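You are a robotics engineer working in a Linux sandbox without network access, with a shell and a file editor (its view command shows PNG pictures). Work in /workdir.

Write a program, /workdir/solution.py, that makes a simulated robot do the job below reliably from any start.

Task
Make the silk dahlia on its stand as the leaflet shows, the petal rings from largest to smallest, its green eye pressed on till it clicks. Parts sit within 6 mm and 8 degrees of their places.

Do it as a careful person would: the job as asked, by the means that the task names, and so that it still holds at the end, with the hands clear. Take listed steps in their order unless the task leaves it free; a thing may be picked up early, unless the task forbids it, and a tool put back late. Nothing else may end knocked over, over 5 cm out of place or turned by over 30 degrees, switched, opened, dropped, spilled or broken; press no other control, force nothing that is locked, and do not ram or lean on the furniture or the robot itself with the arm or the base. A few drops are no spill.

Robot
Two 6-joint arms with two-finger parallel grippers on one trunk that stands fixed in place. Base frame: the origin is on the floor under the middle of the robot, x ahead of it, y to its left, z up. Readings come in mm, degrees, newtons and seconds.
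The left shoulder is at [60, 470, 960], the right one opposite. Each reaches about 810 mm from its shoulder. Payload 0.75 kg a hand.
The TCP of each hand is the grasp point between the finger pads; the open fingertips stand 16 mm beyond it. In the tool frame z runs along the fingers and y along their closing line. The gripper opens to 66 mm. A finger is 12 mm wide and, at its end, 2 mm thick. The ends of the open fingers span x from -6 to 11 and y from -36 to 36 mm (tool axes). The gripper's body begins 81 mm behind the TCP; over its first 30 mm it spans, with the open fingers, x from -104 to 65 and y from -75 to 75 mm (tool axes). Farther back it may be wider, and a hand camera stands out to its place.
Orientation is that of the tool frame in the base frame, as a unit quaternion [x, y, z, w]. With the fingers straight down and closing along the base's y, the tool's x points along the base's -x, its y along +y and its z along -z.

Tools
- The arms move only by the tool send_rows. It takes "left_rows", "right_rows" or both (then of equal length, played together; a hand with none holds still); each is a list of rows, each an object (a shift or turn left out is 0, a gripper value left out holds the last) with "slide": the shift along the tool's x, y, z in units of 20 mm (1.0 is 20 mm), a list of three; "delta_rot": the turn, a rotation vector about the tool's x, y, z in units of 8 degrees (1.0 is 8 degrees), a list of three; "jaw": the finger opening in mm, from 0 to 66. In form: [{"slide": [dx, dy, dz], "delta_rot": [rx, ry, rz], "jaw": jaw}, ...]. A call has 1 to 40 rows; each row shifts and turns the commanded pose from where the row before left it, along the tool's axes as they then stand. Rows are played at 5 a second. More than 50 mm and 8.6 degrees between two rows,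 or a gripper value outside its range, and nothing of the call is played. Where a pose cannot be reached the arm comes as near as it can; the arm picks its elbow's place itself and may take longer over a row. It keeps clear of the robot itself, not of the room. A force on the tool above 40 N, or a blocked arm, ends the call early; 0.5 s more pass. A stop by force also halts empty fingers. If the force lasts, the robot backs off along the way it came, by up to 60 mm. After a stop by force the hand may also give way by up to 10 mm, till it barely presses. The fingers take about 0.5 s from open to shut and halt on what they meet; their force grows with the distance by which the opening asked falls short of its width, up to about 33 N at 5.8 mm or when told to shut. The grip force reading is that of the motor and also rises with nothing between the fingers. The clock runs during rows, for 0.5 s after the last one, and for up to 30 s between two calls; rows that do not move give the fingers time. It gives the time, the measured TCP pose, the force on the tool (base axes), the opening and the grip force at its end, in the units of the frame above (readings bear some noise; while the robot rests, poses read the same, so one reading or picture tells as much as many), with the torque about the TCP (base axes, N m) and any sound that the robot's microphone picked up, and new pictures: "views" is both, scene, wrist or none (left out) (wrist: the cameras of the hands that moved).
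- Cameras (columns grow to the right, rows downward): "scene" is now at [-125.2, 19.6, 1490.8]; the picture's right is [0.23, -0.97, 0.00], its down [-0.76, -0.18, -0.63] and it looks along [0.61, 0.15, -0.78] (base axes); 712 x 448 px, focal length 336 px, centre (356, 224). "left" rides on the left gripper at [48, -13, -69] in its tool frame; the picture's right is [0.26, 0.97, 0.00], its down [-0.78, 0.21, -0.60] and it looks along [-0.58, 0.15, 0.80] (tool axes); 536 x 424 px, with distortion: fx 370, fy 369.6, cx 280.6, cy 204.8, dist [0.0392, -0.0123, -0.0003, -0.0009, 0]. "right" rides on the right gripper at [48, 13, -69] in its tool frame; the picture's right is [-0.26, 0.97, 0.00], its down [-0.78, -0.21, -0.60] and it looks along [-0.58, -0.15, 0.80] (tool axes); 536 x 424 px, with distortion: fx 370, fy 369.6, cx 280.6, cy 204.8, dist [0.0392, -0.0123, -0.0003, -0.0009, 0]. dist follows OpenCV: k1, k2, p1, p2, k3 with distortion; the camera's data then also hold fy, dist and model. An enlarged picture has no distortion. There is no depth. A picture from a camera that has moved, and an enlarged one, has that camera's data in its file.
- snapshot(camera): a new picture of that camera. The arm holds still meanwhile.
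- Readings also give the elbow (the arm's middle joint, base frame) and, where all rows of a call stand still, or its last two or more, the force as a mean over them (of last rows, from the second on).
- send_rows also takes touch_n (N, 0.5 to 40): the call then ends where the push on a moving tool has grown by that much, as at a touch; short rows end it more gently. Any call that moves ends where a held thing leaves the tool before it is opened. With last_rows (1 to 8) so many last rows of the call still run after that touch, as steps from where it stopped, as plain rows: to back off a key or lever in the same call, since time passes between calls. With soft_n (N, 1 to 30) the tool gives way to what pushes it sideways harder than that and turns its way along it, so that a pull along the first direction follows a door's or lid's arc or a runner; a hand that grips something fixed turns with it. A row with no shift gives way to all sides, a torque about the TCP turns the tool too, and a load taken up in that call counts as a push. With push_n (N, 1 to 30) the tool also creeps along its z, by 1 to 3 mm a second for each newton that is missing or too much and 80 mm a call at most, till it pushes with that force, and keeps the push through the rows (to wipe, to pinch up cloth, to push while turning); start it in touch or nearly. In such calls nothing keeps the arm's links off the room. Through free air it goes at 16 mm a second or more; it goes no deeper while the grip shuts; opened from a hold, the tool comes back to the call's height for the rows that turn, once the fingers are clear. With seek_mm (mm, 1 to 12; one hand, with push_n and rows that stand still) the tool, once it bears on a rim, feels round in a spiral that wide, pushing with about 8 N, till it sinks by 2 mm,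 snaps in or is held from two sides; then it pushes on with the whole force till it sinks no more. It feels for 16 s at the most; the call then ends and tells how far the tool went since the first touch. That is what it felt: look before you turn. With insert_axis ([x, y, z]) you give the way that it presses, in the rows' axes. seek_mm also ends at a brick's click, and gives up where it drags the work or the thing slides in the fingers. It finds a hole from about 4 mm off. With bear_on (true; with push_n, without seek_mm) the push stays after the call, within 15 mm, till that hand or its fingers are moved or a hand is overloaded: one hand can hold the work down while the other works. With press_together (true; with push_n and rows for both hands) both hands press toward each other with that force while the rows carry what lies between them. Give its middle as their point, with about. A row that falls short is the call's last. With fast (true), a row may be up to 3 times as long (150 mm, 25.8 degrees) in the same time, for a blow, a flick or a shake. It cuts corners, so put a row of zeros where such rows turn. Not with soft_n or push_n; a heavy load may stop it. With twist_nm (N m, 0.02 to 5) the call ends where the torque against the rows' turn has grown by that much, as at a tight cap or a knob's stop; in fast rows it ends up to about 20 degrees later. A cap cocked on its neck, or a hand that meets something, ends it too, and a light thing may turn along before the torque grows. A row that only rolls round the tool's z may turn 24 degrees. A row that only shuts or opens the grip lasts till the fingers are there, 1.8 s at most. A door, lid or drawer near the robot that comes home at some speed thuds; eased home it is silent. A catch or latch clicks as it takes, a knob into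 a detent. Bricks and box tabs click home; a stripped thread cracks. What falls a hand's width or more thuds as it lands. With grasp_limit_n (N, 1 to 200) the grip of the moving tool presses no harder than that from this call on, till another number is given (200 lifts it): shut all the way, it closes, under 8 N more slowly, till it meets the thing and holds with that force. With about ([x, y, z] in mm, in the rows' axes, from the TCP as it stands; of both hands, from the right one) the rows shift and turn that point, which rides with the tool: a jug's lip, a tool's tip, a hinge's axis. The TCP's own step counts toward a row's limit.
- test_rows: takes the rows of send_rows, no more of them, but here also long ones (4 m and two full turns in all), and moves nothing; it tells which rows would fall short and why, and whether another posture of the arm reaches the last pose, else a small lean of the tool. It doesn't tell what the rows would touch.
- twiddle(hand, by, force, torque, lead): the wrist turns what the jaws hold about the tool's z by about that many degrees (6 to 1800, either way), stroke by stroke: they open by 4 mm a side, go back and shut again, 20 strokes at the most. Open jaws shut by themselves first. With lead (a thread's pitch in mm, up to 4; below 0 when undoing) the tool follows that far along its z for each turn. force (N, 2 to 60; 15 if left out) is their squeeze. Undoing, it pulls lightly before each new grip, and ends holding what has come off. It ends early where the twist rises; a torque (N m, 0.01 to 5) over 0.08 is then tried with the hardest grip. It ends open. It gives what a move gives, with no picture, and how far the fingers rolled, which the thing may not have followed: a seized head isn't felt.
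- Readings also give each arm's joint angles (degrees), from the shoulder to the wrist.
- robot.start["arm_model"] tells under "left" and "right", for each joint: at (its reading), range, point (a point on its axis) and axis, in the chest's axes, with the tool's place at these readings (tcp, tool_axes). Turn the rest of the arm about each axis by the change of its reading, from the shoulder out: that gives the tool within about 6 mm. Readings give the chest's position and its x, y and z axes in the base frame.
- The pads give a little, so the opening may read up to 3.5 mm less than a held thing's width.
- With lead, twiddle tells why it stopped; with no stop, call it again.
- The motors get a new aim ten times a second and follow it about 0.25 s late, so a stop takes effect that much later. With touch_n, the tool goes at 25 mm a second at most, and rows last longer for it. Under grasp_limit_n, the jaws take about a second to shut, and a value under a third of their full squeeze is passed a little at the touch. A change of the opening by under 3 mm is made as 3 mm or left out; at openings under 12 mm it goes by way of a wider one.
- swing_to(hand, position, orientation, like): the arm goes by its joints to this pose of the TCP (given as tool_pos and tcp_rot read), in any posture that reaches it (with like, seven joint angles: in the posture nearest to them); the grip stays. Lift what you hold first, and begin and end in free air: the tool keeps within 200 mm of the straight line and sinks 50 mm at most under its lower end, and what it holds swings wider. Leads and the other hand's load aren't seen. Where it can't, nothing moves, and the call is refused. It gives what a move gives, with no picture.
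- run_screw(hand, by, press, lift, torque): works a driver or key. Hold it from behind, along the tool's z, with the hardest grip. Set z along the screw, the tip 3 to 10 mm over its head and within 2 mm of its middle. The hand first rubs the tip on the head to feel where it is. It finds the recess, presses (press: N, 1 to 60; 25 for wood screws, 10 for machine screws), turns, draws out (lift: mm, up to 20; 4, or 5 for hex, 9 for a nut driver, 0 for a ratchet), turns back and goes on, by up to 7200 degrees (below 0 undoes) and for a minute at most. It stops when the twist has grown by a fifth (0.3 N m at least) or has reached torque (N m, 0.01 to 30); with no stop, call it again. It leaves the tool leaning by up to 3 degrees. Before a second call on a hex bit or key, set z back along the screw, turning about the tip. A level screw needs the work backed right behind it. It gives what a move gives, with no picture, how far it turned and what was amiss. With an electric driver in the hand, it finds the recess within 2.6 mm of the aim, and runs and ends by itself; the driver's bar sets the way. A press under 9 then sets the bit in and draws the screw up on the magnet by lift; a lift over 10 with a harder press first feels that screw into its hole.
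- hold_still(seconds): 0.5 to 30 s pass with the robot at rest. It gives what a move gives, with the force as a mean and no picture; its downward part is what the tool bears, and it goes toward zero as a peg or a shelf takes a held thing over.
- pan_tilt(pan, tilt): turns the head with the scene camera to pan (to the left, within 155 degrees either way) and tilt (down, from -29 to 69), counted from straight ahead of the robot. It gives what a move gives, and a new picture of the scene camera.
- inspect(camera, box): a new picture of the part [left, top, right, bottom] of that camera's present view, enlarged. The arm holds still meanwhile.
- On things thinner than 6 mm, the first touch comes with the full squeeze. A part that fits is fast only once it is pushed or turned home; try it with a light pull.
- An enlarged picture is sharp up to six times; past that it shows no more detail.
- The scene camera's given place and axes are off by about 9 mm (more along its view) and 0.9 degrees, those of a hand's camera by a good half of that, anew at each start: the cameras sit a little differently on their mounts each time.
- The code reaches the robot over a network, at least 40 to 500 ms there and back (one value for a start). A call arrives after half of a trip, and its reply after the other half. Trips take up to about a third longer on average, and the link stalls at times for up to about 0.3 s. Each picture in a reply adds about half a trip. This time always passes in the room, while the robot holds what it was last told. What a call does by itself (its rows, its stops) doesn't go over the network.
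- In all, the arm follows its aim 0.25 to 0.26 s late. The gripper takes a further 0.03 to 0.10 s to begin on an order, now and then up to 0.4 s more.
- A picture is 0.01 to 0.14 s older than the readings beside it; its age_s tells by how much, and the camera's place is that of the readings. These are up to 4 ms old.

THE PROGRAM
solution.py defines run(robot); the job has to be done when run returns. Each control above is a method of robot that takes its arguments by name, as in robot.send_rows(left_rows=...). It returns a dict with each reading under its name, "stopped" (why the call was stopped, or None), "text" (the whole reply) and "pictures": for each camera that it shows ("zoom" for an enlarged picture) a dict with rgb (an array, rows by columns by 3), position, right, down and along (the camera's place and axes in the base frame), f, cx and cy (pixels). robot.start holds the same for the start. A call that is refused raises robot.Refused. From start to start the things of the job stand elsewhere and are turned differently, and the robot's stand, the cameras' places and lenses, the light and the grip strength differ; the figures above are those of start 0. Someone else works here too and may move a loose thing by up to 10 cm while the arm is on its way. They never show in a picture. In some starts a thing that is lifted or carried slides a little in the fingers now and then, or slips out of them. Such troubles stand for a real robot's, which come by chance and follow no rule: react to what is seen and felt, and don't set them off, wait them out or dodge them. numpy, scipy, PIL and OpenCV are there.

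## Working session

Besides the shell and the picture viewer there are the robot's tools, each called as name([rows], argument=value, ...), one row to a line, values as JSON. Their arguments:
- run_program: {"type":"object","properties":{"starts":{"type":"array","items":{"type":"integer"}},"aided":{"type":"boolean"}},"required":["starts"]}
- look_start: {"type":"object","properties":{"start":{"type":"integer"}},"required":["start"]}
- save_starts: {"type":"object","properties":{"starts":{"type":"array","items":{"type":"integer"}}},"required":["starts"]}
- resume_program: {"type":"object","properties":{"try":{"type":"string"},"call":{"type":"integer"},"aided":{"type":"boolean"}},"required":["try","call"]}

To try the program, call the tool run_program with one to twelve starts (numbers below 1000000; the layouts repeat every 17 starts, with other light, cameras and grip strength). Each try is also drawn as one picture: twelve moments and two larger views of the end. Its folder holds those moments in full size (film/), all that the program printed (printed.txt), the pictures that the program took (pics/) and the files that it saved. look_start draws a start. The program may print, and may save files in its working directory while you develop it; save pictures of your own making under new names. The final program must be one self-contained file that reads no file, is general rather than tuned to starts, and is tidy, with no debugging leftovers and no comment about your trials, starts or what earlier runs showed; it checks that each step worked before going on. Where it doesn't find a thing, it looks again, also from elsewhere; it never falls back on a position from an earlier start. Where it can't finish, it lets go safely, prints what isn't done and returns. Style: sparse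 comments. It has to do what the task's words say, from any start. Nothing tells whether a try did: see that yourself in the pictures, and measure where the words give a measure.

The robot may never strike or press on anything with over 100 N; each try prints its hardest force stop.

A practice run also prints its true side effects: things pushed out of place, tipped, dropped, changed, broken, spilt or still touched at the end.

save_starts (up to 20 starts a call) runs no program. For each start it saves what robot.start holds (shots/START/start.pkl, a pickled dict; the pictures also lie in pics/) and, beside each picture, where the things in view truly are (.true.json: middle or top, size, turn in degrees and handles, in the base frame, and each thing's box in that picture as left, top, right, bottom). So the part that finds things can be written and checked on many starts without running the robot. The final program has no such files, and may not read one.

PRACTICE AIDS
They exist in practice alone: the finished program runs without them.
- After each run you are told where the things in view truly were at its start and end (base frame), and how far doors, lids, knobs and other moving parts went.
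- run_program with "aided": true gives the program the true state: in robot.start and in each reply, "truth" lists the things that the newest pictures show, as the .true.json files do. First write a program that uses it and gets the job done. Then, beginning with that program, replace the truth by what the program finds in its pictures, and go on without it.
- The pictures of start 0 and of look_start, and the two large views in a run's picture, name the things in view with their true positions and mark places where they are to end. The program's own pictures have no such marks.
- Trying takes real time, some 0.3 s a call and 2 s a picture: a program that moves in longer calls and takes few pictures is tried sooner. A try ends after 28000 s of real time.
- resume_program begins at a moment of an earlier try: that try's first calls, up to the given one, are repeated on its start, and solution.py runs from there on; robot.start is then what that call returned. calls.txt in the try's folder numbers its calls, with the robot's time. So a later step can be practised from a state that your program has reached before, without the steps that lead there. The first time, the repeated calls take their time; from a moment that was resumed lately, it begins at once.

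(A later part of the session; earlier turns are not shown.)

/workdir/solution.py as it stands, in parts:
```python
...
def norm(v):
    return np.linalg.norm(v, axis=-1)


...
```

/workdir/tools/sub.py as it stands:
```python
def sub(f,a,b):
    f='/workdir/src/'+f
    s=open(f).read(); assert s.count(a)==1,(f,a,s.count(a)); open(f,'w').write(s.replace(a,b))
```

```bash
cd /workdir && wc -l src/*.py && cat final.sh build.sh && grep -n "def is_on" -A45 src/g_job.py && grep -n "def find_fingertips" -A50 src/*.py
```

```text
   309 src/a_motion.py
    90 src/b_plan.py
   131 src/c_view.py
   273 src/d_find.py
    55 src/dev.py
   155 src/e_hand.py
   205 src/f_table.py
   847 src/g_job.py
  2065 total
#!/bin/bash
# final build: no dev lines
cd /workdir; cat src/[a-y]_*.py | grep -v -E '^\s*(if .*: )?note\(|# dev$' > solution.py; python3 -m py_compile solution.py && grep -n -E "note|print\(" solution.py; wc solution.py
#!/bin/bash
# dev build: build.sh [run part]
cd /workdir; cat src/[a-y]_*.py "$@" src/dev.py > solution.py; python3 -m py_compile solution.py
672:    def is_on(self, part):
673-        """Whether the part's top shows on the stem at the height where it belongs."""
674-        def hub_lines(view, top, axis):
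675-            return np.vstack([circle_lines(top, axis, radius, 96) for radius in (3, part.face)])
676-
677-        axis = unit(self.tip - self.stand + UP * 17)
678-        top = self.tip - axis * (-4 if part is self.eye else self.seat(part))
679-        for hand in sorted(self.hands, key=lambda hand: norm(hand.p - top)) * 2:
680-            self.face(hand, top, 170, 55)
681-            if part is self.eye:
682-                poses, share = self.eye_pose(hand, top, UP, 6, 14)
683-                seen = poses[0][0]
684-            else:
685-                seen, _, share = find_shape(hand.look(top, 18), top, [UP], hub_lines, 0.4, 12, tilt=1)
686-            seen, miss = crossing([(hand.view.eye, seen - hand.view.eye), (top, axis)])
687-            note('top', part.name, 'dz %.1f miss %.1f share %.2f' % (seen[2] - top[2], miss, share))
688-            aside, low, high = (4, -8, 14) if part is self.eye else (2, -part.length / 2, 7)
689-            if share > (0.6 if part.outside else 0.42) and miss < aside and low < seen[2] - top[2] < high:
690-                if part is self.parts[0]:
691-                    self.leaves = find_leaves(hand.look(top, 55), top, UP)
692-                return True
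693-            if part is not self.eye:
694-                with contextlib.suppress(Trouble):
695-                    self.face(hand, self.tip, 130)
696-                    self.sight_tip(hand)
697-        return False
698-
699-    def put_on(self, part):
700-        if not (part is self.offered and self.is_on(part)):
701-            self.thread(self.need(part), part)
702-        elif part is self.eye and not self.clicked:
703-            self.press_again()
704-        if part is self.eye and not self.clicked:
705-            raise Trouble("the eye has not clicked")
706-        if not self.is_on(part):
707-            raise Trouble(f"the {part.name} is not seen in its place")
708-        self.loose.remove(part)
709-        self.offered = None
710-
711-    def thread(self, hand, part):
712-        direct = self.can_place(hand, part) and part.place[2] < STAND_TOP
713-        if direct:
714-            self.find_tip(hand, part)
715-        self.pick(hand, part)
716-        if not (direct and -20 < lean_of(hand.held[1]) < 75):
717-            raise Trouble(f"the {part.name} has to be taken anew")
src/e_hand.py:87:    def find_fingertips(self):
src/e_hand.py-88-        def finger_lines(view, tip, axis):
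src/e_hand.py-89-            return np.vstack([hull_lines(view, finger_corners(view.jaw, side) + tip, 4, 0.7) for side in (-1, 1)])
src/e_hand.py-90-
src/e_hand.py-91-        views = []
src/e_hand.py-92-        for jaw in (60, 16):
src/e_hand.py-93-            self.send([], jaw, rest=4)
src/e_hand.py-94-            ends = np.vstack([finger_corners(jaw, side)[:4] for side in (-1, 1)]) + self.tip
src/e_hand.py-95-            view = self.look(self.p + ends @ self.R.T, 10)
src/e_hand.py-96-            view.eye, view.axes, view.jaw = self.seat[0], self.seat[1], self.width
src/e_hand.py-97-            views.append(view)
src/e_hand.py-98-        self.grip(60)
src/e_hand.py-99-        tip, _, share = fit_shape(views, finger_lines, self.tip, UP, (20, 12, 6, 3, 2), (3, 0.01))
src/e_hand.py-100-        print('tip', self.hand, tip, share)  # dev
src/e_hand.py-101-        if share > 0.4 and norm(tip - self.tip) < 5:
src/e_hand.py-102-            self.tip = tip
src/e_hand.py-103-
src/e_hand.py-104-
src/e_hand.py-105-def viewing_poses(hand, target, posts, count):
src/e_hand.py-106-    """Unlike postures from which the hand's camera sees the target."""
src/e_hand.py-107-    rng = np.random.default_rng(0)
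src/e_hand.py-108-    R = np.array([leaning(UP, heading(rng.uniform(0, 360)), rng.uniform(0, 50)) for _ in range(1500)])
src/e_hand.py-109-    R = turn(rng.normal(0, 6, (len(R), 3))) @ R
src/e_hand.py-110-    ray = unit(unit(hand.tip - hand.seat[0]) + rng.uniform(-0.1, 0.1, (len(R), 3)) + [0.12, 0, 0.08])
src/e_hand.py-111-    p = target - np.einsum("nij,nj->ni", R, hand.seat[0] + ray * rng.uniform(135, 210, (len(R), 1)))
src/e_hand.py-112-    q, cost = rate_poses(hand, p, R, posts, OPEN_FINGERS)
src/e_hand.py-113-    q = q[(cost < 2.5) & (np.einsum("nj,nj->n", R[:, 2], ray) < -0.78)]
src/e_hand.py-114-    weighted = q * [3, 2, 1.5, 1.5, 1.5, 0.5]
src/e_hand.py-115-    chosen = [np.argmin(norm(weighted - np.median(weighted, 0)))]
src/e_hand.py-116-    while len(chosen) < count:
src/e_hand.py-117-        chosen.append(np.argmax(norm(weighted[:, None] - weighted[chosen]).min(1)))
src/e_hand.py-118-    order = [chosen.pop(0)]
src/e_hand.py-119-    while chosen:
src/e_hand.py-120-        order.append(chosen.pop(np.argmin(norm(q[chosen] - q[order[-1]]))))
src/e_hand.py-121-    return q[order]
src/e_hand.py-122-
src/e_hand.py-123-
src/e_hand.py-124-def finger_cloud(width):
src/e_hand.py-125-    """Points along both fingers, from the middle of the fingertips."""
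src/e_hand.py-126-    corners = np.array([finger_corners(width, side) for side in (-1, 1)])
src/e_hand.py-127-    return np.linspace(corners[:, :4], corners[:, :4] + 2.5 * (corners[:, 4:] - corners[:, :4]), 7).reshape(-1, 3)
src/e_hand.py-128-
src/e_hand.py-129-
src/e_hand.py-130-class Head:
src/e_hand.py-131-    """The scene camera."""
src/e_hand.py-132-
src/e_hand.py-133-    def __init__(self, robot):
src/e_hand.py-134-        self.robot = robot
src/e_hand.py-135-        self.whole = View(robot.pan_tilt(pan=0, tilt=50)["pictures"]["scene"])
src/e_hand.py-136-        self.fix = np.eye(3)
src/e_hand.py-137-
```

```bash
cd /workdir && sed -n 1,430p src/g_job.py
```

```text
TRIES = 12
PRESS = 26


class Part:
    """A loose part. Depths count down from the top of its hub; `outside` is the depth of a grip round the whole of it."""

    def __init__(self, name, colour, size, length, face=6.4, rim=0, lean=60, outside=None):
        self.name, self.colour, self.size, self.length, self.face, self.rim = name, colour, size, length, face, rim
        self.leans = np.arange(lean, -1, -3)
        self.outside = outside is not None
        self.depth = outside if self.outside else 6.1 if length < 10 else 7.7
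        self.width = size if self.outside else 13
        self.jaw = min(size + 12, 66) if self.outside else 22
        self.place, self.seen_axis, self.leaves = None, None, np.zeros(3)
        self.tried, self.ruled_out, self.too_small = [], [], []

    def doubts(self, place):
        return sum(norm(place - out) < 20 for out in self.ruled_out)

    def grip_point(self, hand):
        return hand.tip - ([2, 0, 1.5] if self.colour in ("leaf", "lime") else [0, 0, 2] if self.outside else [4.6, 0, 0.8])


def leaflet_parts():
    return [Part("first leaf collar", "leaf", 124, 18, face=5.9, lean=65),
            Part("second leaf collar", "leaf", 124, 18, face=5.9, lean=65),
            Part("calyx", "green", 48, 12, lean=50),
            Part("124 mm ring", "pink", 124, 9, rim=3, lean=44),
            Part("110 mm ring", "pink", 110, 9, rim=11, lean=44),
            Part("96 mm ring", "pink", 96, 9, rim=15, lean=39),
            Part("82 mm ring", "pink", 82, 9, rim=17, lean=33),
            Part("62 mm ring", "pink", 62, 9, rim=19, outside=-11),
            Part("48 mm ring", "cream", 48, 9, rim=15, outside=-8),
            Part("stamen crown", "yellow", 30, 9, face=8.55, rim=5, outside=-1),
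            Part("eye", "lime", 16, 14, outside=4.7)]


class Job:
    def __init__(self, robot):
        self.robot = robot
        self.setbacks = Trouble, robot.Refused, ValueError, cv2.error  # the last two from a fit to a useless picture
        self.hands = [Hand(robot, name) for name in HANDS]
        self.stem, self.parts = Part("stem", "green", 13, STEM_LENGTH), leaflet_parts()
        self.cups, (self.crown, self.eye) = self.parts[-4:-2], self.parts[-2:]
        self.loose = [self.stem, *self.parts]
        self.head = self.table = self.tabletop = self.stand = self.block = self.tip = self.leaves = self.offered = None
        self.walls, self.tries = [], 0
        self.aligned = self.stem_taken = self.clicked = False

    def other(self, hand):
        return self.hands[hand is self.hands[0]]

    def seat(self, part):
        """How far below the stem's tip the top of a part belongs."""
        return KNOB - sum(below.length for below in self.parts[:self.parts.index(part) + 1])

    def flower(self):
        """The stand and what is on it as posts: x, y, radius, top."""
        posts = [] if self.stand is None else [(*self.stand[:2], 52, self.stand[2])]
        if self.tip is not None:
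            posts.append((*self.tip[:2], 6, self.tip[2] + 5))
            posts += [(*self.tip[:2], part.size / 2 + 2, self.tip[2] - self.seat(part) + part.rim)
                      for part in self.parts if part not in self.loose]
        return posts

    def holder(self, doubt=0):
        """The block that the stem comes in, as posts."""
        posts = [] if self.block is None else [(*self.block[:2], 22, self.block[2])]
        return posts if self.stem.place is None else [*posts, (*self.stem.place[:2], 8 + doubt, self.stem.place[2])]

    def others(self, part):
        """The other loose parts, as posts."""
        return [(*other.place[:2], min(other.size / 2, 50), other.place[2] + other.rim)
                for other in self.parts if other in self.loose and other is not part and other.place is not None]

    def posts(self):
        return self.walls + self.flower() + self.holder(12 if self.aligned else 45)

    def take_stock(self, table, parts):
        """Give these parts their places, where the map shows them."""
        table.open &= self.tabletop & ~table.covered(self.walls)
        if self.stand is None:
            self.stand = table.stand(np.r_[np.mean(AREA, 1), STAND_TOP], 700)
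        table.open &= ~table.covered([(x, y, radius + 5, top + 5) for x, y, radius, top in self.flower()])
        if self.stem in parts:
            self.stem.place = tip = table.standing_stem()
            if self.stem_taken and (tip is None or min(norm((tip - hole)[:2]) for hole in (self.block, self.stand)) > 30):
                self.stem.place = table.lying_stem()
            elif tip is not None and not self.stem_taken:
                self.block = tip - UP * 146
        known = [(*part.place[:2], part.size / 3, part.place[2]) for part in self.parts if part.place is not None]
        table.open &= ~table.covered(known)
        for part, places in table.find([part for part in parts if part is not self.stem], self.holder()).items():
            taken = [other.place for other in self.parts if other.place is not None and other.colour in ("leaf", "green")]
            places = [place for place in places if part.doubts(place) < 2 and all(norm(other - place) > 20 for other in taken)]
            part.place = min(places, key=part.doubts, default=None)

    def survey(self):
        """Find the things on the table with the head's camera."""
        hand = min(self.hands, key=lambda hand: hand.p[2])
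        self.go(hand, hand.parking())
        self.robot.tag = 'survey'  # dev
        table = self.table = Table(self.head.tiles())
        self.robot.snapshot(camera='scene'); self.robot.tag = None  # dev
        if self.tip is None:
            self.tabletop, self.walls = table.top(), table.leaflet()
        self.stand = self.stand if self.aligned else None
        old = [part.place for part in self.loose]  # dev
        for part in self.loose:
            part.place = None
        self.take_stock(table, [part for part in self.loose if all(hand.load is not part for hand in self.hands)])
        for part, o in zip(self.loose, old):  # dev
            if part.place is None or o is not None and norm(o - part.place) > 25: note('SURVEY', part.name, o, part.place)

    def follow_stand(self):
        """Where the head's camera shows the stand elsewhere, a hand's camera decides."""
        seen = self.table.stand(self.stand, 130)
        if seen is not None and norm(seen - self.stand) > 10:
            what, old = ("stand's hole", self.stand) if self.tip is None else ("stem's tip", self.tip)
            hand = min(self.hands, key=lambda hand: (hand.load is not None, norm(seen - hand.shoulder)))
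            self.face(hand, old + seen - self.stand, 220, 40)
            shift = self.sight_level(hand, what, old + seen - self.stand, 45) - old
            note('NOTE stand moved', seen - self.stand, shift)
            if norm(shift) > 7:
                self.stand, self.tip = self.stand + shift, None if self.tip is None else self.tip + shift
                self.survey()

    def search(self, found):
        """Look over the table with the hands' cameras till something is found."""
        for x, y in ((600, 90), (380, 130), (560, 400), (380, 400)):
            for hand in self.hands:
                if found():
                    return
                spot = np.array([x, y * hand.side, TABLE])
                note('NOTE search', spot)
                try:
                    self.face(hand, spot, 340, 35)
                except Trouble:
                    continue
                missing = [part for part in self.loose if part.place is None and all(h.load is not part for h in self.hands)]
                self.take_stock(Table([hand.look(spot, 400)]), missing)

    def search_flower(self, part):
        """Look for a part that has fallen into the flower; gives the hand to take it out."""
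        for hand in self.hands[::1 if self.tries % 2 else -1]:
            part.place = self.tip - UP * (self.seat(part) - 12)
            try:
                part.place, axis = self.locate(hand, part)
            except Trouble:
                continue
            note('NOTE in flower', part.place - self.tip, axis)
            facing = sorted(self.hands, key=lambda hand: angle(axis, hand.shoulder - part.place))
            return facing[self.tries % 3 == 0]
        part.place = None

    def need(self, part):
        """Find a part; gives the hand to take it, the farther one where the nearer doesn't serve."""
        if part.place is None:
            self.survey()
        if part is self.offered and (part.place is None or part.doubts(part.place)):
            hand = self.search_flower(part)
            if hand:
                return hand
        self.search(lambda: part.place is not None)
        if part.place is None:
            part.ruled_out.clear()
            raise Trouble(f"the {part.name} is not to be seen")
        near, far = sorted(self.hands, key=lambda hand: norm(part.place - hand.shoulder))
        serves = self.tries % 4 != 3 and self.can_place(near, part)
        return near if serves or norm((part.place - far.shoulder)[:2]) > 690 else far

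    def go(self, hand, q, **options):
        other = self.other(hand)
        if norm(other.q - other.parking()) > 8:
            other.follow(route(other, other.parking(), self.posts() + shadow(hand), other.load_balls()))
        hand.follow(route(hand, q, self.posts(), hand.load_balls()), **options)

    def rate(self, hand, spots, point, R, load=NOTHING):
        """The cost of bringing a point of the tool to each of the spots, for many tool axes."""
        rated = [rate_poses(hand, spot - R @ point, R, self.posts(), load) for spot in spots]
        rolls = np.array([q[:, 5] for q, _ in rated])
        return np.max([cost for _, cost in rated], 0) + np.ptp(rolls, 0) / 20 + np.abs(rolls[0]) / 150

    def stance(self, hand, spots, point, R, extra=0.0, load=NOTHING):
        cost = self.rate(hand, spots, point, R, load) + extra
        if np.isinf(cost.min()):
            raise Trouble(f"a place is out of the {hand.hand} hand's reach")
        return R[np.argmin(cost)]

    def face(self, hand, target, distance, lean=23, axis=UP):
        """Bring the hand's camera before the target; at a lean of 23 it looks along the axis."""
        point = hand.before_camera(distance)
        R, leans = leanings(axis, np.arange(-12, 64, 5))
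        extra = np.abs(leans - lean) / 4 + norm(hand.ik(target - R @ point, R) - hand.q) / 100
        R = self.stance(hand, [target], point, R, extra, OPEN_FINGERS)
        self.go(hand, hand.ik(target - R @ point, R), jaw=None if hand.load else 60, rest=2)

    def sight(self, hand, what, guess, spread, axis=UP):
        """Find a feature of the stem or the stand, first in a wide picture if need be."""
        shape, detail, least, fits = FEATURES[what]
        if spread > 10:
            guess = find_shape(hand.look(guess, spread + 6), guess, [axis], shape, detail, spread, fits)[0]
        view = hand.look(guess, 9)
        point, _, share = find_shape(view, guess, [axis], shape, detail, min(spread, 10), fits)
        if share < 0.8: note('   sight', what, point, 'share %.2f' % share)
        if share < least - 0.15 * (hand.load is self.stem):
            raise Trouble(f"the {what} is not where it was expected")
        return view, point

    def sight_level(self, hand, what, guess, spread):
        """A feature's place from one view, where its height is known."""
        view, point = self.sight(hand, what, guess, spread)
        return view.on_plane(view.project(point), guess)

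    def measure(self, hand, what, guess, spread, distance=140):
        """A feature's place from two views."""
        rays = []
        for lean in (48, 20):
            self.face(hand, guess, distance, lean)
            view, guess = self.sight(hand, what, guess, spread)
            rays.append((view.eye, guess - view.eye))
            spread = 6
        return crossing(rays)[0] if angle(rays[0][1], rays[1][1]) > 12 else guess

    def outline(self, hand, part):
        """The top and axis of the crown or the stem, however it lies, from its outline in slanting views."""
        planes, ways = [], unit(UP + heading(hand.q[0] + 20 * self.tries + np.array([180, 300, 60, 120, 240, 0])))
        clear = gap_to(part.place + ways[:, None] * np.arange(25, 100, 10)[:, None], self.posts()).min(1)
        for way in ways[np.argsort(-np.minimum(clear, 15), kind="stable")]:
            if len(planes) < 3:
                try:
                    self.face(hand, part.place, 160 + part.length / 2, axis=way)
                except Trouble:
                    continue
                found = outline_planes(hand.look(part.place, 50 + part.length / 2), part.colour, part.place)
                planes += [found] * (len(found) > 5)
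        if len(planes) > 1:
            top, axis, off = fit_outline(np.vstack(planes), PROFILES[part.colour], part.place)
            note('outline', len(planes), top, axis, 'off %.2f' % off)
            if off < 0.4 + part.length / 100:
                return top, axis
        part.ruled_out.append(part.place)
        raise Trouble(f"the {part.name} is not where it was seen")

    def calibrate(self, hand):
        """Learn the arm's and its camera's errors by looking at one hub from many postures."""
        hand.forget()
        self.need(self.stem)
        near = sorted((part for part in self.parts[2:9] if part.place is not None),
                      key=lambda part: abs(norm(part.place[:2] - hand.shoulder[:2]) - 470))
        if not near:
            raise Trouble("no petal ring is to be seen")
        part = near[self.tries % min(len(near), 3)]
        spot, biases, misses = part.place, [], 0
        for q in viewing_poses(hand, spot, self.posts(), 11):
            self.go(hand, q, jaw=60, rest=3)
            poses, mark = self.hub(hand, part, spot, UP, 35 if hand.sightings else 55 + 5 * self.tries, 45)
            biases.append(hand.view.bias)
            misses = 0 if mark > 0.6 else misses + 1
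            if misses == 3:
                break
            if not misses:
                spot, scatter = hand.fit_errors(poses[0][0])
        note('calibrated', hand.hand, part.name, len(hand.sightings), hand.zero, 'scatter %.2f' % scatter if hand.sightings else '')
        if len(hand.sightings) < 8 or scatter > 1.0:
            raise Trouble(f"the {part.name} did not serve to calibrate the {hand.hand} arm")
        hand.bias = np.median(biases, 0)
        self.go(hand, PARK + [0, 0, 0, 0, -15, 0])
        hand.find_fingertips()

    def align(self):
        """Both arms see the stand's hole; their distances to it tell what their waists are off by."""
        self.search(lambda: self.stand is not None)
        if self.stand is None:
            raise Trouble("the stand is not to be seen")
        seen = [self.measure(hand, "stand's hole", self.stand, 48 + 4 * self.tries) for hand in self.hands]
        if norm(self.measure(self.hands[0], "stand's hole", seen[0], 6) - seen[0]) > 4:
            raise Trouble("the stand has moved")
        ways = np.array([np.cross(UP, point - hand.shoulder)[:2] for point, hand in zip(seen, self.hands)])
        turns = np.degrees(np.linalg.solve((ways * [[1], [-1]]).T, (seen[1] - seen[0])[:2]))
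        note('waists', turns, seen[0][2], seen[1][2])
        if np.abs(turns).max() > 4.5 or max(abs(point[2] - STAND_TOP) for point in seen) > 12:
            raise Trouble("the arms disagree about the stand")
        for hand, by, point in zip(self.hands, turns, seen):
            hand.correct(hand.zero + [by, 0, 0, 0, 0, 0], UP * (STAND_TOP - point[2]))
        hole = np.r_[seen[1][:2] + ways[1] * np.radians(turns[1]), STAND_TOP]
        self.head.correct(self.stand, hole)
        self.stand, self.aligned = hole, True
        self.survey()

    def take_stem(self, hand):
        tip = self.stem.place
        self.face(hand, tip, 150, (50, 35, 62)[self.tries % 3])
        tip = self.sight_level(hand, "stem's tip", tip, 30 + 5 * self.tries)
        self.block, self.stem.place = tip - UP * 146, None
        point = hand.tip - [0, 0, 3]
        R = self.stance(hand, [tip - UP * 22, tip + UP * 40], point, leanings(UP, [44])[0])
        self.stem.place = tip
        self.go(hand, hand.ik(tip + UP * 23 - R @ point, R), jaw=60, rest=2)
        tip = self.sight_level(hand, "stem's tip", tip, 16)
        grip = tip - UP * 22
        hand.move(grip + UP * 16 - R @ point, R, 10, jaw=24)
        hand.lower(grip, point, [10, 6, 3, 1, 0, 0])
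        note('stem', hand.at(point) - grip)
        self.lift_stem(hand, tip, UP)

    def take_lying_stem(self, hand):
        tip, axis = self.outline(hand, self.stem)
        tip[2] = max(tip[2], TABLE + 2.5)
        grip, point = tip - axis * 24, hand.tip - [0, 0, 1]
        R, leans = leanings(axis, range(52, 69, 4))
        R = self.stance(hand, [grip, grip + UP * 40], point, R, 60 * np.abs(R[:, 2, 1]) + np.abs(leans - 60) / 2)
        self.go(hand, hand.ik(grip + UP * 45 - R @ point, R), jaw=30)
        hand.move(grip + UP * 20 - R @ point, R, 8)
        hand.reach_for(grip - UP * 2, point, 12, -UP)
        note('lying stem', hand.at(point) - grip, hand.force, 'lean', angle(-R[:, 2], axis))
        hand.unload()
        self.lift_stem(hand, tip, axis)

    def lift_stem(self, hand, tip, axis):
        hand.grip(0, grasp_limit_n=200)
        hand.load, self.stem.place, self.stem_taken = self.stem, None, True
        hand.held = (tip - hand.p) @ hand.R, unit(axis @ hand.R * [1, 0, 1])
        self.stem_in_hand(hand)
        hand.move(hand.p + UP * 55, step=8, rest=2)

    def stem_in_hand(self, hand):
        tip, axis = hand.held
        if not 2 < hand.width < 7:
            raise Trouble("the stem is not in the fingers")
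        tip = hand.R.T @ (self.sight(hand, "stem's tip", hand.at(tip), 9, hand.R @ axis)[1] - hand.p)
        note('stem in hand', tip, hand.width)
        hand.held = tip, axis
        return tip - axis * STEM_LENGTH

    def find_foot(self, hand):
        """The fingers hide the stem's foot from their own camera, so the other hand looks at it from two sides."""
        other, posts = self.other(hand), self.posts() + shadow(hand)
        point, R = other.before_camera(280), leanings(UP, range(55, 81, 5))[0]
        q, cost = rate_poses(other, self.stand + UP * 25 - R @ point, R, posts, OPEN_FINGERS)
        sights = unit(across(R @ (point - other.seat[0]), UP))
        skew = 10 / (1.02 - (sights @ sights.T) ** 2)
        tip, axis = hand.held
        low, rods = hand.at(tip - axis * (STEM_LENGTH - 25)), {}
        for _ in range(7):
            costs = cost + (skew[min(rods)] if rods else (cost + skew).min(1) + norm(q - other.q) / 200)
            k = np.argmin(costs)
            if len(rods) == 2 or np.isinf(costs[k]):
                break
            other.follow(route(other, q[k], posts, OPEN_FINGERS), jaw=60, rest=2)
            with contextlib.suppress(Trouble):
                spot = self.sight_level(other, "stand's hole", self.stand, 12) + low - self.stand
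                rods[k] = find_rod(other.look(spot, 32), spot)
            cost[sights @ sights[k] > 0.99] = np.inf
        if len(rods) < 2:
            raise Trouble("the stem's foot is not to be seen over the stand's hole")
        offsets, sides = zip(*rods.values())
        shift = np.linalg.lstsq(sides, offsets, rcond=None)[0]
        note('foot', shift, 'angle %.0f' % angle(*sides))
        hand.held = tip, unit((hand.at(tip) - low - shift) @ hand.R)
        return tip - hand.held[1] * STEM_LENGTH

    def plant_stem(self, hand):
        axis, end = hand.held[1], self.stem_in_hand(hand)
        R = self.stance(hand, [self.stand + UP * 40, self.stand - UP * 35], end, leanings(UP, [lean_of(axis)])[0])
        R = turn_onto(R @ axis, UP) @ R
        self.go(hand, hand.ik(self.stand + UP * 35 - R @ end, R), rest=2)
        for _ in range(8):
            guess, end = self.stem_in_hand(hand), self.find_foot(hand)
            R = turn_onto(hand.R @ hand.held[1], UP) @ hand.R
            hand.move(self.stand + UP * 18 - R @ end, R, 6)
            if norm(end - guess) < 3:
                hand.lower(self.stand, end, [13, 9, 6, 4])
                hand.hover(self.stand, end, 3, 0.7)
                if hand.sink(self.stand, end, 4):
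                    hand.lower(self.stand, end, [-9, -15, -21, -26, -30], within=0.9)
                note('planted', hand.at(end) - self.stand, hand.force)
                if (hand.at(end) - self.stand)[2] < -22:
                    break
                note('MISS')
                hand.move(hand.p + UP * (self.stand[2] + 20 - hand.at(end)[2]), step=8)
        else:
            raise Trouble("the stem doesn't go into the stand")
        hand.release(60)
        self.tip = self.stand + UP * TIP_HEIGHT
        hand.move(hand.p + UP * 45)

    def set_stem(self):
        hand = max(self.hands, key=lambda hand: hand.load is self.stem)
        if self.tip is None:
            if hand.load is None:
                hand = self.need(self.stem)
                (self.take_stem if self.stem.place[2] > STAND_TOP else self.take_lying_stem)(hand)
            self.plant_stem(hand)
        other = self.other(hand)
        tip = self.measure(hand, "stem's tip", self.tip, 10, 130)
        note('tip', tip - self.stand)
        if abs(tip[2] - self.stand[2] - TIP_HEIGHT) > 4:
            raise Trouble("the stem is not down in the stand")
        other.correct(other.zero, tip - self.measure(other, "stem's tip", tip, 9, 130))
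        self.tip = tip
        self.loose.remove(self.stem)

    def hub(self, hand, part, spot, axis, spread, tilt):
        """Two poses (top, axis) of a part that one picture leaves open, and a mark up to 1."""
        if part is self.eye:
            return self.eye_pose(hand, spot, axis, spread, tilt)
        stem = [] if self.tip is None else [(*self.tip[:2], 6, self.tip[2])]
        if spread > 6:
            poses, _ = find_bore(hand.look(spot, spread + 8), spot, axis, 3.0, part.face, spread, tilt, stem)
            spot, axis, tilt = *poses[0], 14
        return find_bore(hand.look(spot, 10), spot, axis, 3.0, part.face, 6, tilt, stem)

    def eye_pose(self, hand, top, axis, spread, tilt):
        middle = top - 7 * axis
        if spread > 6:
            middle = find_eye(hand.look(middle, spread + 10), middle, [axis], spread, 20)[0]
        view = hand.look(middle, 15)
        all_round = [UP, *unit(np.vstack([circle(UP * z, UP, 1, 8 if z else 12) for z in (0, 1, -1)]))]
        middle, axis, share = find_eye(view, middle, axes_round(axis, 14) if tilt < 30 else all_round, 6, 10)
        facing = axis @ unit(view.eye - middle)
        if tilt >= 30 and abs(facing) > 0.65:
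            near = axis * np.sign(facing)
            axis = -near if find_bore(view, middle + 7 * near, near, 2.7, 7.4, 5, 14)[1] > 0.6 else near
            middle, axis, share = find_eye(view, middle, [axis], 4, 10)
        return [(middle + 7 * axis, axis)] * 2, share
```

```bash
cd /workdir && sed -n 430,850p src/g_job.py
```

```text
    def locate(self, hand, part):
        """The top and axis of a loose part, from two views that agree."""
        spot, found, ways = part.place, [], [UP, *unit(UP + circle(0, UP, 0.53, 6))]
        while ways:
            try:
                self.face(hand, spot, 150 if found else 180, axis=ways.pop(0))
            except Trouble:
                continue
            poses, mark = self.hub(hand, part, spot, UP, 12 if found else 40, 56)
            note('   view', poses[0][0] - part.place, 'tilt %.0f %.0f mark %.2f' % (angle(poses[0][1], UP), angle(poses[1][1], UP), mark))
            if mark < 0.5:
                continue
            sight = unit(hand.view.eye - poses[0][0])
            for (top, axis), (earlier, earlier_sight) in sorted(((a, b) for a in poses for b in found),
                                                                key=lambda pair: angle(pair[0][1], pair[1][0][1])):
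                if angle(sight, earlier_sight) > 12 and angle(axis, earlier[1]) < 9 and norm(top - earlier[0]) < 6:
                    axis = unit(axis + earlier[1])
                    return top, UP * np.sign(axis[2]) if abs(axis[2]) > 0.997 else axis
            found += [(pose, sight) for pose in poses]
            spot = poses[0][0] - (7 * (poses[0][1] - UP) if part is self.eye else 0)
            ways.sort(key=lambda way: min(angle(way, pose[1]) for pose in poses) + norm(way - heading(hand.q[0] + 180)) * 10)
        part.ruled_out.append(part.place)
        raise Trouble(f"the {part.name} is not where it was seen")

    def over_stem(self, part):
        return [self.tip + UP * (part.length - part.depth + height) for height in (40, -12)]

    def placing_costs(self, hand, part):
        R, leans = leanings(UP, part.leans)
        return R, self.rate(hand, self.over_stem(part), part.grip_point(hand), R) + np.abs(leans - min(40, leans[0] - 5)) / 6

    def can_place(self, hand, part):
        return part is self.stem or np.isfinite(self.placing_costs(hand, part)[1].min())

    def sight_tip(self, hand):
        self.tip = self.sight_level(hand, "stem's tip", self.tip, 25 if self.tries > 1 else 9)

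    def find_tip(self, hand, part):
        """Measure the stem's tip from the posture in which the part is to go on."""
        R, costs = self.placing_costs(hand, part)
        R = R[np.argmin(costs)]
        self.go(hand, hand.ik(self.over_stem(part)[0] - R @ part.grip_point(hand), R), jaw=60, rest=2)
        self.sight_tip(hand)

    def askew(self, leaves):
        """The cost of leaves that don't point like those on the stem, as the leaflet has them."""
        off = 0.0 if self.leaves is None else 90 - np.abs(angle(leaves, self.leaves) - 90)
        return np.where(off > 7, np.inf if self.tries < 3 else off, off ** 2 / 12)

    def choose_grasp(self, hand, part, grip, axis, way):
        """Tool axes from which the part can be both taken and put on, else just taken, to be set down better."""
        point, R = part.grip_point(hand), leanings(axis, part.leans)[0]
        placing, costs = self.placing_costs(hand, part)
        costs = costs.reshape(len(part.leans), 1, -1)
        if part.colour == "leaf":
            part.leaves = find_leaves(hand.look(grip, 55), grip + axis * part.depth, axis)
            held = (part.leaves @ R).reshape(len(part.leans), -1, 3)
            costs = costs + self.askew(np.einsum("lpij,lgj->lgpi", placing.reshape(len(held), -1, 3, 3), held))
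        costs = np.broadcast_to(np.minimum(costs.min(2), 55), (len(costs), len(R) // len(costs))).ravel()
        if part in (self.crown, self.eye) or axis[2] < 0:
            turning, leans = leanings(axis, np.outer([-1, 1], [90, 100, 135, 138, 141, 145]).ravel())
            R, costs = np.vstack([R, turning]), np.r_[costs, 60 + 4 * np.maximum(np.abs(leans) - 138, 0)]
        fingers = grip + np.einsum("nij,kj->nki", R, finger_cloud(part.jaw) + hand.tip - point)
        gap = np.minimum(gap_to(fingers, self.posts() + self.others(part)), fingers[..., 2] - TABLE + 9).min(1)
        costs = costs + (np.maximum(12 - gap, 0) / 3) ** 2
        if part is self.eye or axis[2] < 0.5:
            costs = costs + np.maximum(grip[2] - 6 - fingers[..., 2].min(1), 0) ** 2
        for closing in part.tried:
            costs = costs + 8 * np.abs(R[:, :, 1] @ closing) ** 8
        R = self.stance(hand, [grip, grip - way * 40], point, R, costs)
        part.tried.append(R[:, 1])
        return R

    def grasp(self, hand, part, top, axis):
        """Close the fingers on a part; gives the way they came."""
        depth = part.depth if axis[2] > -0.5 else part.length - part.depth
        way = -UP if part is self.eye else -axis
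        point, grip = part.grip_point(hand), top - axis * depth
        R = self.choose_grasp(hand, part, grip, axis, way)
        clear = part.rim + part.depth + 7 if part.outside else part.depth + 5
        self.go(hand, hand.ik(grip - way * (clear + 35) - R @ point, R), jaw=part.jaw)
        hand.move(grip - way * (clear + 10) - R @ point, R, 8, rest=2)
        poses, mark = self.hub(hand, part, top, axis, 6, 14)
        if mark < 0.4:
            raise Trouble(f"the {part.name} has moved")
        grip = poses[0][0] - (poses[0][1] if part is self.eye else axis) * depth
        for _ in range(3):
            short = hand.reach_for(grip, point, clear, way)
            note('at', hand.R.T @ (hand.at(point) - grip), 'up %.1f' % short, hand.force, 'tilt %.0f' % angle(axis, UP), 'lean %.0f' % angle(-R[:, 2], axis))
            if short > -2 or not part.outside:
                break
            hand.move(grip - way * (clear + 10) - R @ point, R, 8)
        if short > 3:
            raise Trouble(f"the fingers don't get at the {part.name}")
        hand.unload()
        hand.grip(0, grasp_limit_n=200 if part is self.eye else 10 if part.outside else 15)
        if hand.width < 2 and part in self.cups and top[2] > BOARD + 13:
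            hand.grip(part.jaw)
            self.turn_over(hand, part, top - axis * part.length, -axis)
            raise Trouble(f"the {part.name} lay upside down")
        hand.load, hand.held = part, (hand.R.T @ (grip + axis * depth - hand.p), hand.R.T @ axis)
        part.place, part.seen_axis, part.leaves = None, None, part.leaves @ hand.R
        self.in_hand(hand)
        if not self.well_held(hand):
            hand.release(part.jaw)
            raise Trouble(f"the grip on the {part.name} is poor")
        return way

    def turn_over(self, hand, part, top, axis):
        """Take a crown or a cup that has tumbled from above, and set it down nearer to upright."""
        point, grip = part.grip_point(hand), top + axis * (part.rim - (2 if part in self.cups else 6))
        R = self.choose_grasp(hand, part, grip, axis, -UP)
        self.go(hand, hand.ik(grip + UP * 50 - R @ point, R), jaw=part.jaw)
        hand.move(grip + UP * 28 - R @ point, R, 8)
        hand.reach_for(grip, point, 18, -UP)
        note('turn over', hand.at(point) - grip, hand.force, 'lean %.0f' % lean_of(axis @ R))
        hand.unload()
        hand.grip(0, grasp_limit_n=15)
        hand.load, hand.held, part.place = part, ((top - hand.p) @ hand.R, axis @ hand.R), None
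        note('width', hand.width, hand.force)
        self.back_off(hand)
        if hand.width < 10:
            raise Trouble(f"the {part.name} is not in the fingers")
        part.place = self.set_down(hand)
        self.back_off(hand)

    def well_held(self, hand):
        """The pads have to cover enough of a hub or the eye, but not reach down to where the stamens will be."""
        part, (top, axis) = hand.load, hand.held
        if part.outside and part is not self.eye or abs(lean_of(axis)) > 75:
            return True
        covered, reached = hand.tip[2] - top[2], (top - hand.tip + [5, 0, 0]) @ axis
        note('   covered %.1f reached %.1f' % (covered, reached))
        leeway = self.tries / 2
        return covered > 2.8 - leeway and (reached < 10 + leeway if part is self.eye else reached > 5.3 - leeway)

    def pick(self, hand, part):
        for _ in range(4 * (part is self.crown and part.place[2] < STAND_TOP)):
            top, axis = self.outline(hand, part)
            self.offered, part.place = None, top
            if axis[2] > 0.55:
                break
            self.turn_over(hand, part, top, axis)
        top, axis = self.locate(hand, part)
        if top[2] < STAND_TOP:
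            self.offered = None
        if not self.offered and part.colour == "pink" and part.size > 62:
            with contextlib.suppress(Trouble):
                self.face(hand, top, 220, axis=axis)
            span = petal_span(hand.look(top, 80), top + 0.7 * part.rim * axis, axis)
            note('span', part.size, span)
            if span < part.size - 15:
                part.too_small.append(part.place)
                raise Trouble(f"a smaller ring lies where the {part.name} was expected")
        way = self.grasp(hand, part, top, axis)
        hand.move(hand.p + unit(UP - way) * 28, step=8, rest=2)
        self.in_hand(hand)

    def in_hand(self, hand):
        """Measure how the part sits in the fingers; gives the lower end of its bore, and its axis."""
        part, (top, axis) = hand.load, hand.held
        if hand.width < 0.6 * part.width:
            raise Trouble(f"the {part.name} is not in the fingers")
        poses, mark = self.hub(hand, part, hand.at(top), hand.R @ axis, 6, 28)
        if mark < 0.4:
            poses, mark = self.hub(hand, part, hand.at(top), hand.R @ axis, 16, 28 if part is self.eye else 56)
        if mark < 0.4:
            raise Trouble(f"the {part.name} sits badly in the fingers")
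        seen, seen_axis = min(poses, key=lambda pose: angle(pose[1], hand.R @ axis))
        sight, square = unit(seen - hand.view.eye) @ hand.R, part is self.eye or not part.outside
        seen_axis, earlier = seen_axis @ hand.R, part.seen_axis
        held = (seen - hand.p) @ hand.R, likely_axis(seen_axis, sight, axis, 0.015 if part is self.eye else 0.006, square)
        if part is self.eye:
            likely = unit(seen_axis + earlier) if earlier is not None and angle(seen_axis, earlier) < 3 else held[1]
            held, part.seen_axis = (held[0] + 5 * (likely - seen_axis), likely), seen_axis
        note('in hand', held[0], 'moved %.1f turned %.1f' % (norm(held[0] - top), angle(held[1], axis)), 'lean %.1f side %.1f' % (lean_of(held[1]), np.degrees(held[1][1])), 'seen %.1f %.1f' % (lean_of(seen_axis), np.degrees(seen_axis[1])), 'mark %.2f' % mark, hand.width)
        hand.held = held
        return held[0] - held[1] * part.length, held[1]

    def bring_over(self, hand, part):
        """Carry the held part to just above the stem's tip; gives the lower end of its bore."""
        for tilt in (3.5, 4, 5, 6) if part is self.eye else (6, 6, 6):
            top, axis = hand.held
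            end = top - axis * part.length
            R = leanings(UP, [lean_of(axis)])[0]
            R = R @ turn_onto(axis, R[0].T @ UP)
            extra = self.askew(R @ part.leaves) if part.colour == "leaf" else 0.0
            R = self.stance(hand, [self.tip + UP * 40, self.tip - UP * 12], end, R, extra)
            if part.colour == "leaf" and self.leaves is not None: note('askew', angle(R @ part.leaves, self.leaves))
            self.go(hand, hand.ik(self.tip + UP * 40 - R @ end, R), rest=2)
            end, now = self.in_hand(hand)
            if angle(now, axis) < 8:
                R = turn_onto(R @ now, UP) @ R
                hand.move(self.tip + UP * 22 - R @ end, R, 6)
                hand.lower(self.tip, end, [15, 10, 7, 5])
                end, now = self.in_hand(hand)
                if angle(hand.R @ now, UP) < tilt:
                    hand.hover(self.tip, end, 3.5, 0.5)
                    return end
        raise Trouble(f"the {part.name} doesn't keep still in the fingers")

    def slide_on(self, hand, part, end):
        """Lower the part along the stem, and let it go once the tip shows through it."""
        if not hand.sink(self.tip, end, 3):
            return False
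        least = part.length + (-2 if part is self.crown else 1)
        deep = least if part.outside else min(45, self.seat(part) + part.length - 8)
        hand.lower(self.tip, end, np.linspace(-5, -deep, int(deep / 7) + 2)[1:])
        through = hand.sink(self.tip, end, least)
        share = find_shape(hand.look(self.tip, 9), self.tip, [UP], tip_lines, 0.14, 6, is_green)[2]
        note('down', hand.at(end) - self.tip, hand.force, 'share %.2f' % share)
        return through and share > 0.55

    def press_on(self, hand, part, end):
        """Push the eye till it clicks; False if it lands beside the tip. If it jams, it is left on the tip."""
        hand.heard_click = False
        try:
            hand.sink(self.tip, end, 1.5)
            for _ in range(25):
                depth = (self.tip - hand.at(end))[2]
                if hand.heard_click or hand.force[2] > (PRESS if depth > 3.5 else 8.5):
                    break
                hand.creep(self.tip - UP * (depth + 3), end, within=0.8 if depth > 2.5 else 5)
        finally:
            self.clicked = hand.heard_click
        note('pressed', hand.at(end) - self.tip, hand.force)
        if depth > 5 and not self.clicked:
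            hand.move(hand.p + UP * (depth - 5))
        return self.clicked or depth > 3.5 and angle(hand.R @ self.in_hand(hand)[1], UP) < 12

    def press_again(self):
        """Take a new grip on the eye where it sits on the tip."""
        hand = min(self.hands, key=lambda hand: self.placing_costs(hand, self.eye)[1].min())
        self.eye.place = self.tip + UP * 9
        self.grasp(hand, self.eye, self.locate(hand, self.eye)[0], UP)
        end = self.in_hand(hand)[0]
        self.tip = np.r_[hand.at(end)[:2], self.tip[2]]
        if not self.press_on(hand, self.eye, end):
            raise Trouble("the eye doesn't go on")
        self.let_go(hand, end)

    def is_on(self, part):
        """Whether the part's top shows on the stem at the height where it belongs."""
        def hub_lines(view, top, axis):
            return np.vstack([circle_lines(top, axis, radius, 96) for radius in (3, part.face)])

        axis = unit(self.tip - self.stand + UP * 17)
        top = self.tip - axis * (-4 if part is self.eye else self.seat(part))
        for hand in sorted(self.hands, key=lambda hand: norm(hand.p - top)) * 2:
            self.face(hand, top, 170, 55)
            if part is self.eye:
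                poses, share = self.eye_pose(hand, top, UP, 6, 14)
                seen = poses[0][0]
            else:
                seen, _, share = find_shape(hand.look(top, 18), top, [UP], hub_lines, 0.4, 12, tilt=1)
            seen, miss = crossing([(hand.view.eye, seen - hand.view.eye), (top, axis)])
            note('top', part.name, 'dz %.1f miss %.1f share %.2f' % (seen[2] - top[2], miss, share))
            aside, low, high = (4, -8, 14) if part is self.eye else (2, -part.length / 2, 7)
            if share > (0.6 if part.outside else 0.42) and miss < aside and low < seen[2] - top[2] < high:
                if part is self.parts[0]:
                    self.leaves = find_leaves(hand.look(top, 55), top, UP)
                return True
            if part is not self.eye:
                with contextlib.suppress(Trouble):
                    self.face(hand, self.tip, 130)
                    self.sight_tip(hand)
        return False

    def put_on(self, part):
        if not (part is self.offered and self.is_on(part)):
            self.thread(self.need(part), part)
        elif part is self.eye and not self.clicked:
            self.press_again()
        if part is self.eye and not self.clicked:
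            raise Trouble("the eye has not clicked")
        if not self.is_on(part):
            raise Trouble(f"the {part.name} is not seen in its place")
        self.loose.remove(part)
        self.offered = None

    def thread(self, hand, part):
        direct = self.can_place(hand, part) and part.place[2] < STAND_TOP
        if direct:
            self.find_tip(hand, part)
        self.pick(hand, part)
        if not (direct and -20 < lean_of(hand.held[1]) < 75):
            raise Trouble(f"the {part.name} has to be taken anew")
        self.offered = part
        for _ in range(4):
            end = self.bring_over(hand, part)
            if (self.press_on if part is self.eye else self.slide_on)(hand, part, end):
                break
            note('MISS', hand.at(end) - self.tip, hand.force)
            hand.look(hand.at(hand.held[0]), 12)
            hand.move(hand.p + UP * (self.tip[2] + 25 - hand.at(end)[2]), step=8)
            self.face(self.other(hand), self.tip, 130)
            self.sight_tip(self.other(hand))
        else:
            raise Trouble(f"the {part.name} doesn't go on the stem")
        self.let_go(hand, end)

    def let_go(self, hand, end):
        """Open only a little, so that no finger catches in the petals, and rise over the tip."""
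        part = hand.load
        hand.release(max(hand.width, part.width) + {self.eye: 4, self.crown: 3}.get(part, 6))
        if part is self.eye:
            hand.move(hand.p + UP * 14 - unit(across(hand.R[:, 0], UP)) * 14, step=5)
        hand.move(hand.p + UP * (self.tip[2] + 30 - hand.at(end)[2]), step=12)

    def resting_pose(self, hand, middle):
        """A free spot for the middle of the held part and tool axes that set it near upright; the stem is laid flat."""
        part, (top, axis) = hand.load, hand.held
        R = leanings(UP, np.arange(-80, 81, 2))[0][::3]
        rim = np.vstack([circle(top + axis * part.rim, axis, part.size / 2), circle(top - axis * part.length, axis, 8)])
        lifts = UP * -((rim - middle) @ R[:, 2].T).min(0)[:, None]
        tilts = np.abs(angle(R @ axis, UP) - 90 * (part is self.stem))
        hands = [hand] if self.can_place(hand, part) else self.hands
        best = np.inf, None, None
        spots = self.table.free_spots(hands, max(part.size, part.length) / 2, self.others(part), self.posts())
        for rank, spot in enumerate(spots):
            if rank / 2 > best[0]:
                break
            outward = (R @ axis) @ unit(across(spot - hand.shoulder, UP))
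            cost = self.rate(hand, [spot + lifts, spot + lifts + UP * 40], middle, R)
            cost += tilts / 2 + 30 * np.maximum(outward + 0.2, 0) + rank / 2
            if cost.min() < best[0]:
                best = cost.min(), spot + lifts[np.argmin(cost)], R[np.argmin(cost)]
        if np.isinf(best[0]):
            raise Trouble(f"there is no room to put the {part.name} down")
        return best[1:]

    def set_down(self, hand):
        middle = hand.held[0] - hand.held[1] * hand.load.length / 2
        spot, R = self.resting_pose(hand, middle)
        note('set down', hand.load.name, spot, 'tilt %.0f' % angle(R @ hand.held[1], UP))
        self.go(hand, hand.ik(spot + UP * 45 - R @ middle, R))
        hand.move(spot + UP * 15 - R @ middle, R, 8)
        hand.lower(spot, middle, [10, 6, 3, 1, 0, -1, -2])
        hand.release(min(hand.width + 14, 66))
        self.offered = None
        return spot

    def back_off(self, hand):
        """Go straight up, over the stem's tip if that is near."""
        fingers = hand.at(hand.tip)
        near = self.tip is not None and norm((fingers - self.tip)[:2]) < 70
        try:
            hand.rise(np.clip(self.tip[2] + 40 - fingers[2], 35, 90) if near else 35)
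        except Trouble:
            hand.move(hand.p - heading(hand.q[0]) * 40, step=10)

    def come_free(self, hand):
        """Back off; fingers that are empty, or have shut on the stem or the fixed eye, open first."""
        hand.grip(None)
        at_stem = self.tip is not None and norm((hand.at(hand.tip) - self.tip)[:2]) < 25
        if hand.width < (7 if at_stem else 2) or hand.load is self.eye and self.clicked:
            hand.load = None
        if not hand.load:
            hand.grip(max(hand.width, 22))
        self.back_off(hand)

    def recover(self):
        for hand in self.hands:
            self.come_free(hand)
            if hand.load and hand.load is not self.stem:
                self.set_down(hand)
                self.back_off(hand)
        self.survey()
        if self.aligned:
            self.follow_stand()

    def attempt(self, step, *args):
        print('==', step.__name__, [getattr(a, 'name', None) or a.hand for a in args])  # dev
        for self.tries in range(TRIES):
            try:
                if self.tries:
                    self.recover()
                return step(*args)
            except self.setbacks as trouble:
                reason = trouble
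                note('TROUBLE', trouble if isinstance(trouble, Trouble) else _tb.format_exc())
        raise Trouble(reason)

    def work(self):
        for hand in self.hands:
            with contextlib.suppress(self.robot.Refused):
                hand.swing(PARK)
        self.head = Head(self.robot)
        self.attempt(self.survey)
        for hand in self.hands:
            self.attempt(self.calibrate, hand)
        self.attempt(self.align)
        self.attempt(self.set_stem)
        for part in self.parts:
            self.attempt(self.put_on, part)

    def put_away(self, hand):
        """Put down what the hand still holds, and take it away."""
        for _ in range(4):
            with contextlib.suppress(*self.setbacks):
                self.come_free(hand)
                if hand.load:
                    self.set_down(hand)
                    self.back_off(hand)
                return hand.follow(route(hand, PARK, self.posts(), hand.load_balls()))
        print(f"The {hand.hand} hand could not be put away.")


def run(robot):
    job = Job(robot)
    try:
        job.work()
    except job.setbacks as trouble:
        print(f"Stopped, as {trouble}. Not in place: {', '.join(part.name for part in job.loose)}.")
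    finally:
        for hand in sorted(job.hands, key=lambda hand: hand.load is None):
            job.put_away(hand)
```

```bash
cd /workdir && cat tools/sub.py && python3 - <<'E'
import sys; sys.path.insert(0,'tools')
from sub import sub
sub('g_job.py','if share > (0.6 if part.outside else 0.42) and miss','if share > (0.42 if not part.outside else 0.5 if part in self.cups else 0.6) and miss')
sub('e_hand.py','if share > 0.4 and norm(tip - self.tip) < 5:','if share > 0.33 and norm(tip - self.tip) < 5:')
E
./build.sh && grep -n "0.5 if part in self.cups" solution.py; grep -n "share > 0.33" solution.py
```

```text
def sub(f,a,b):
    f='/workdir/src/'+f
    s=open(f).read(); assert s.count(a)==1,(f,a,s.count(a)); open(f,'w').write(s.replace(a,b))
1852:            if share > (0.42 if not part.outside else 0.5 if part in self.cups else 0.6) and miss < aside and low < seen[2] - top[2] < high:
904:        if share > 0.33 and norm(tip - self.tip) < 5:
```

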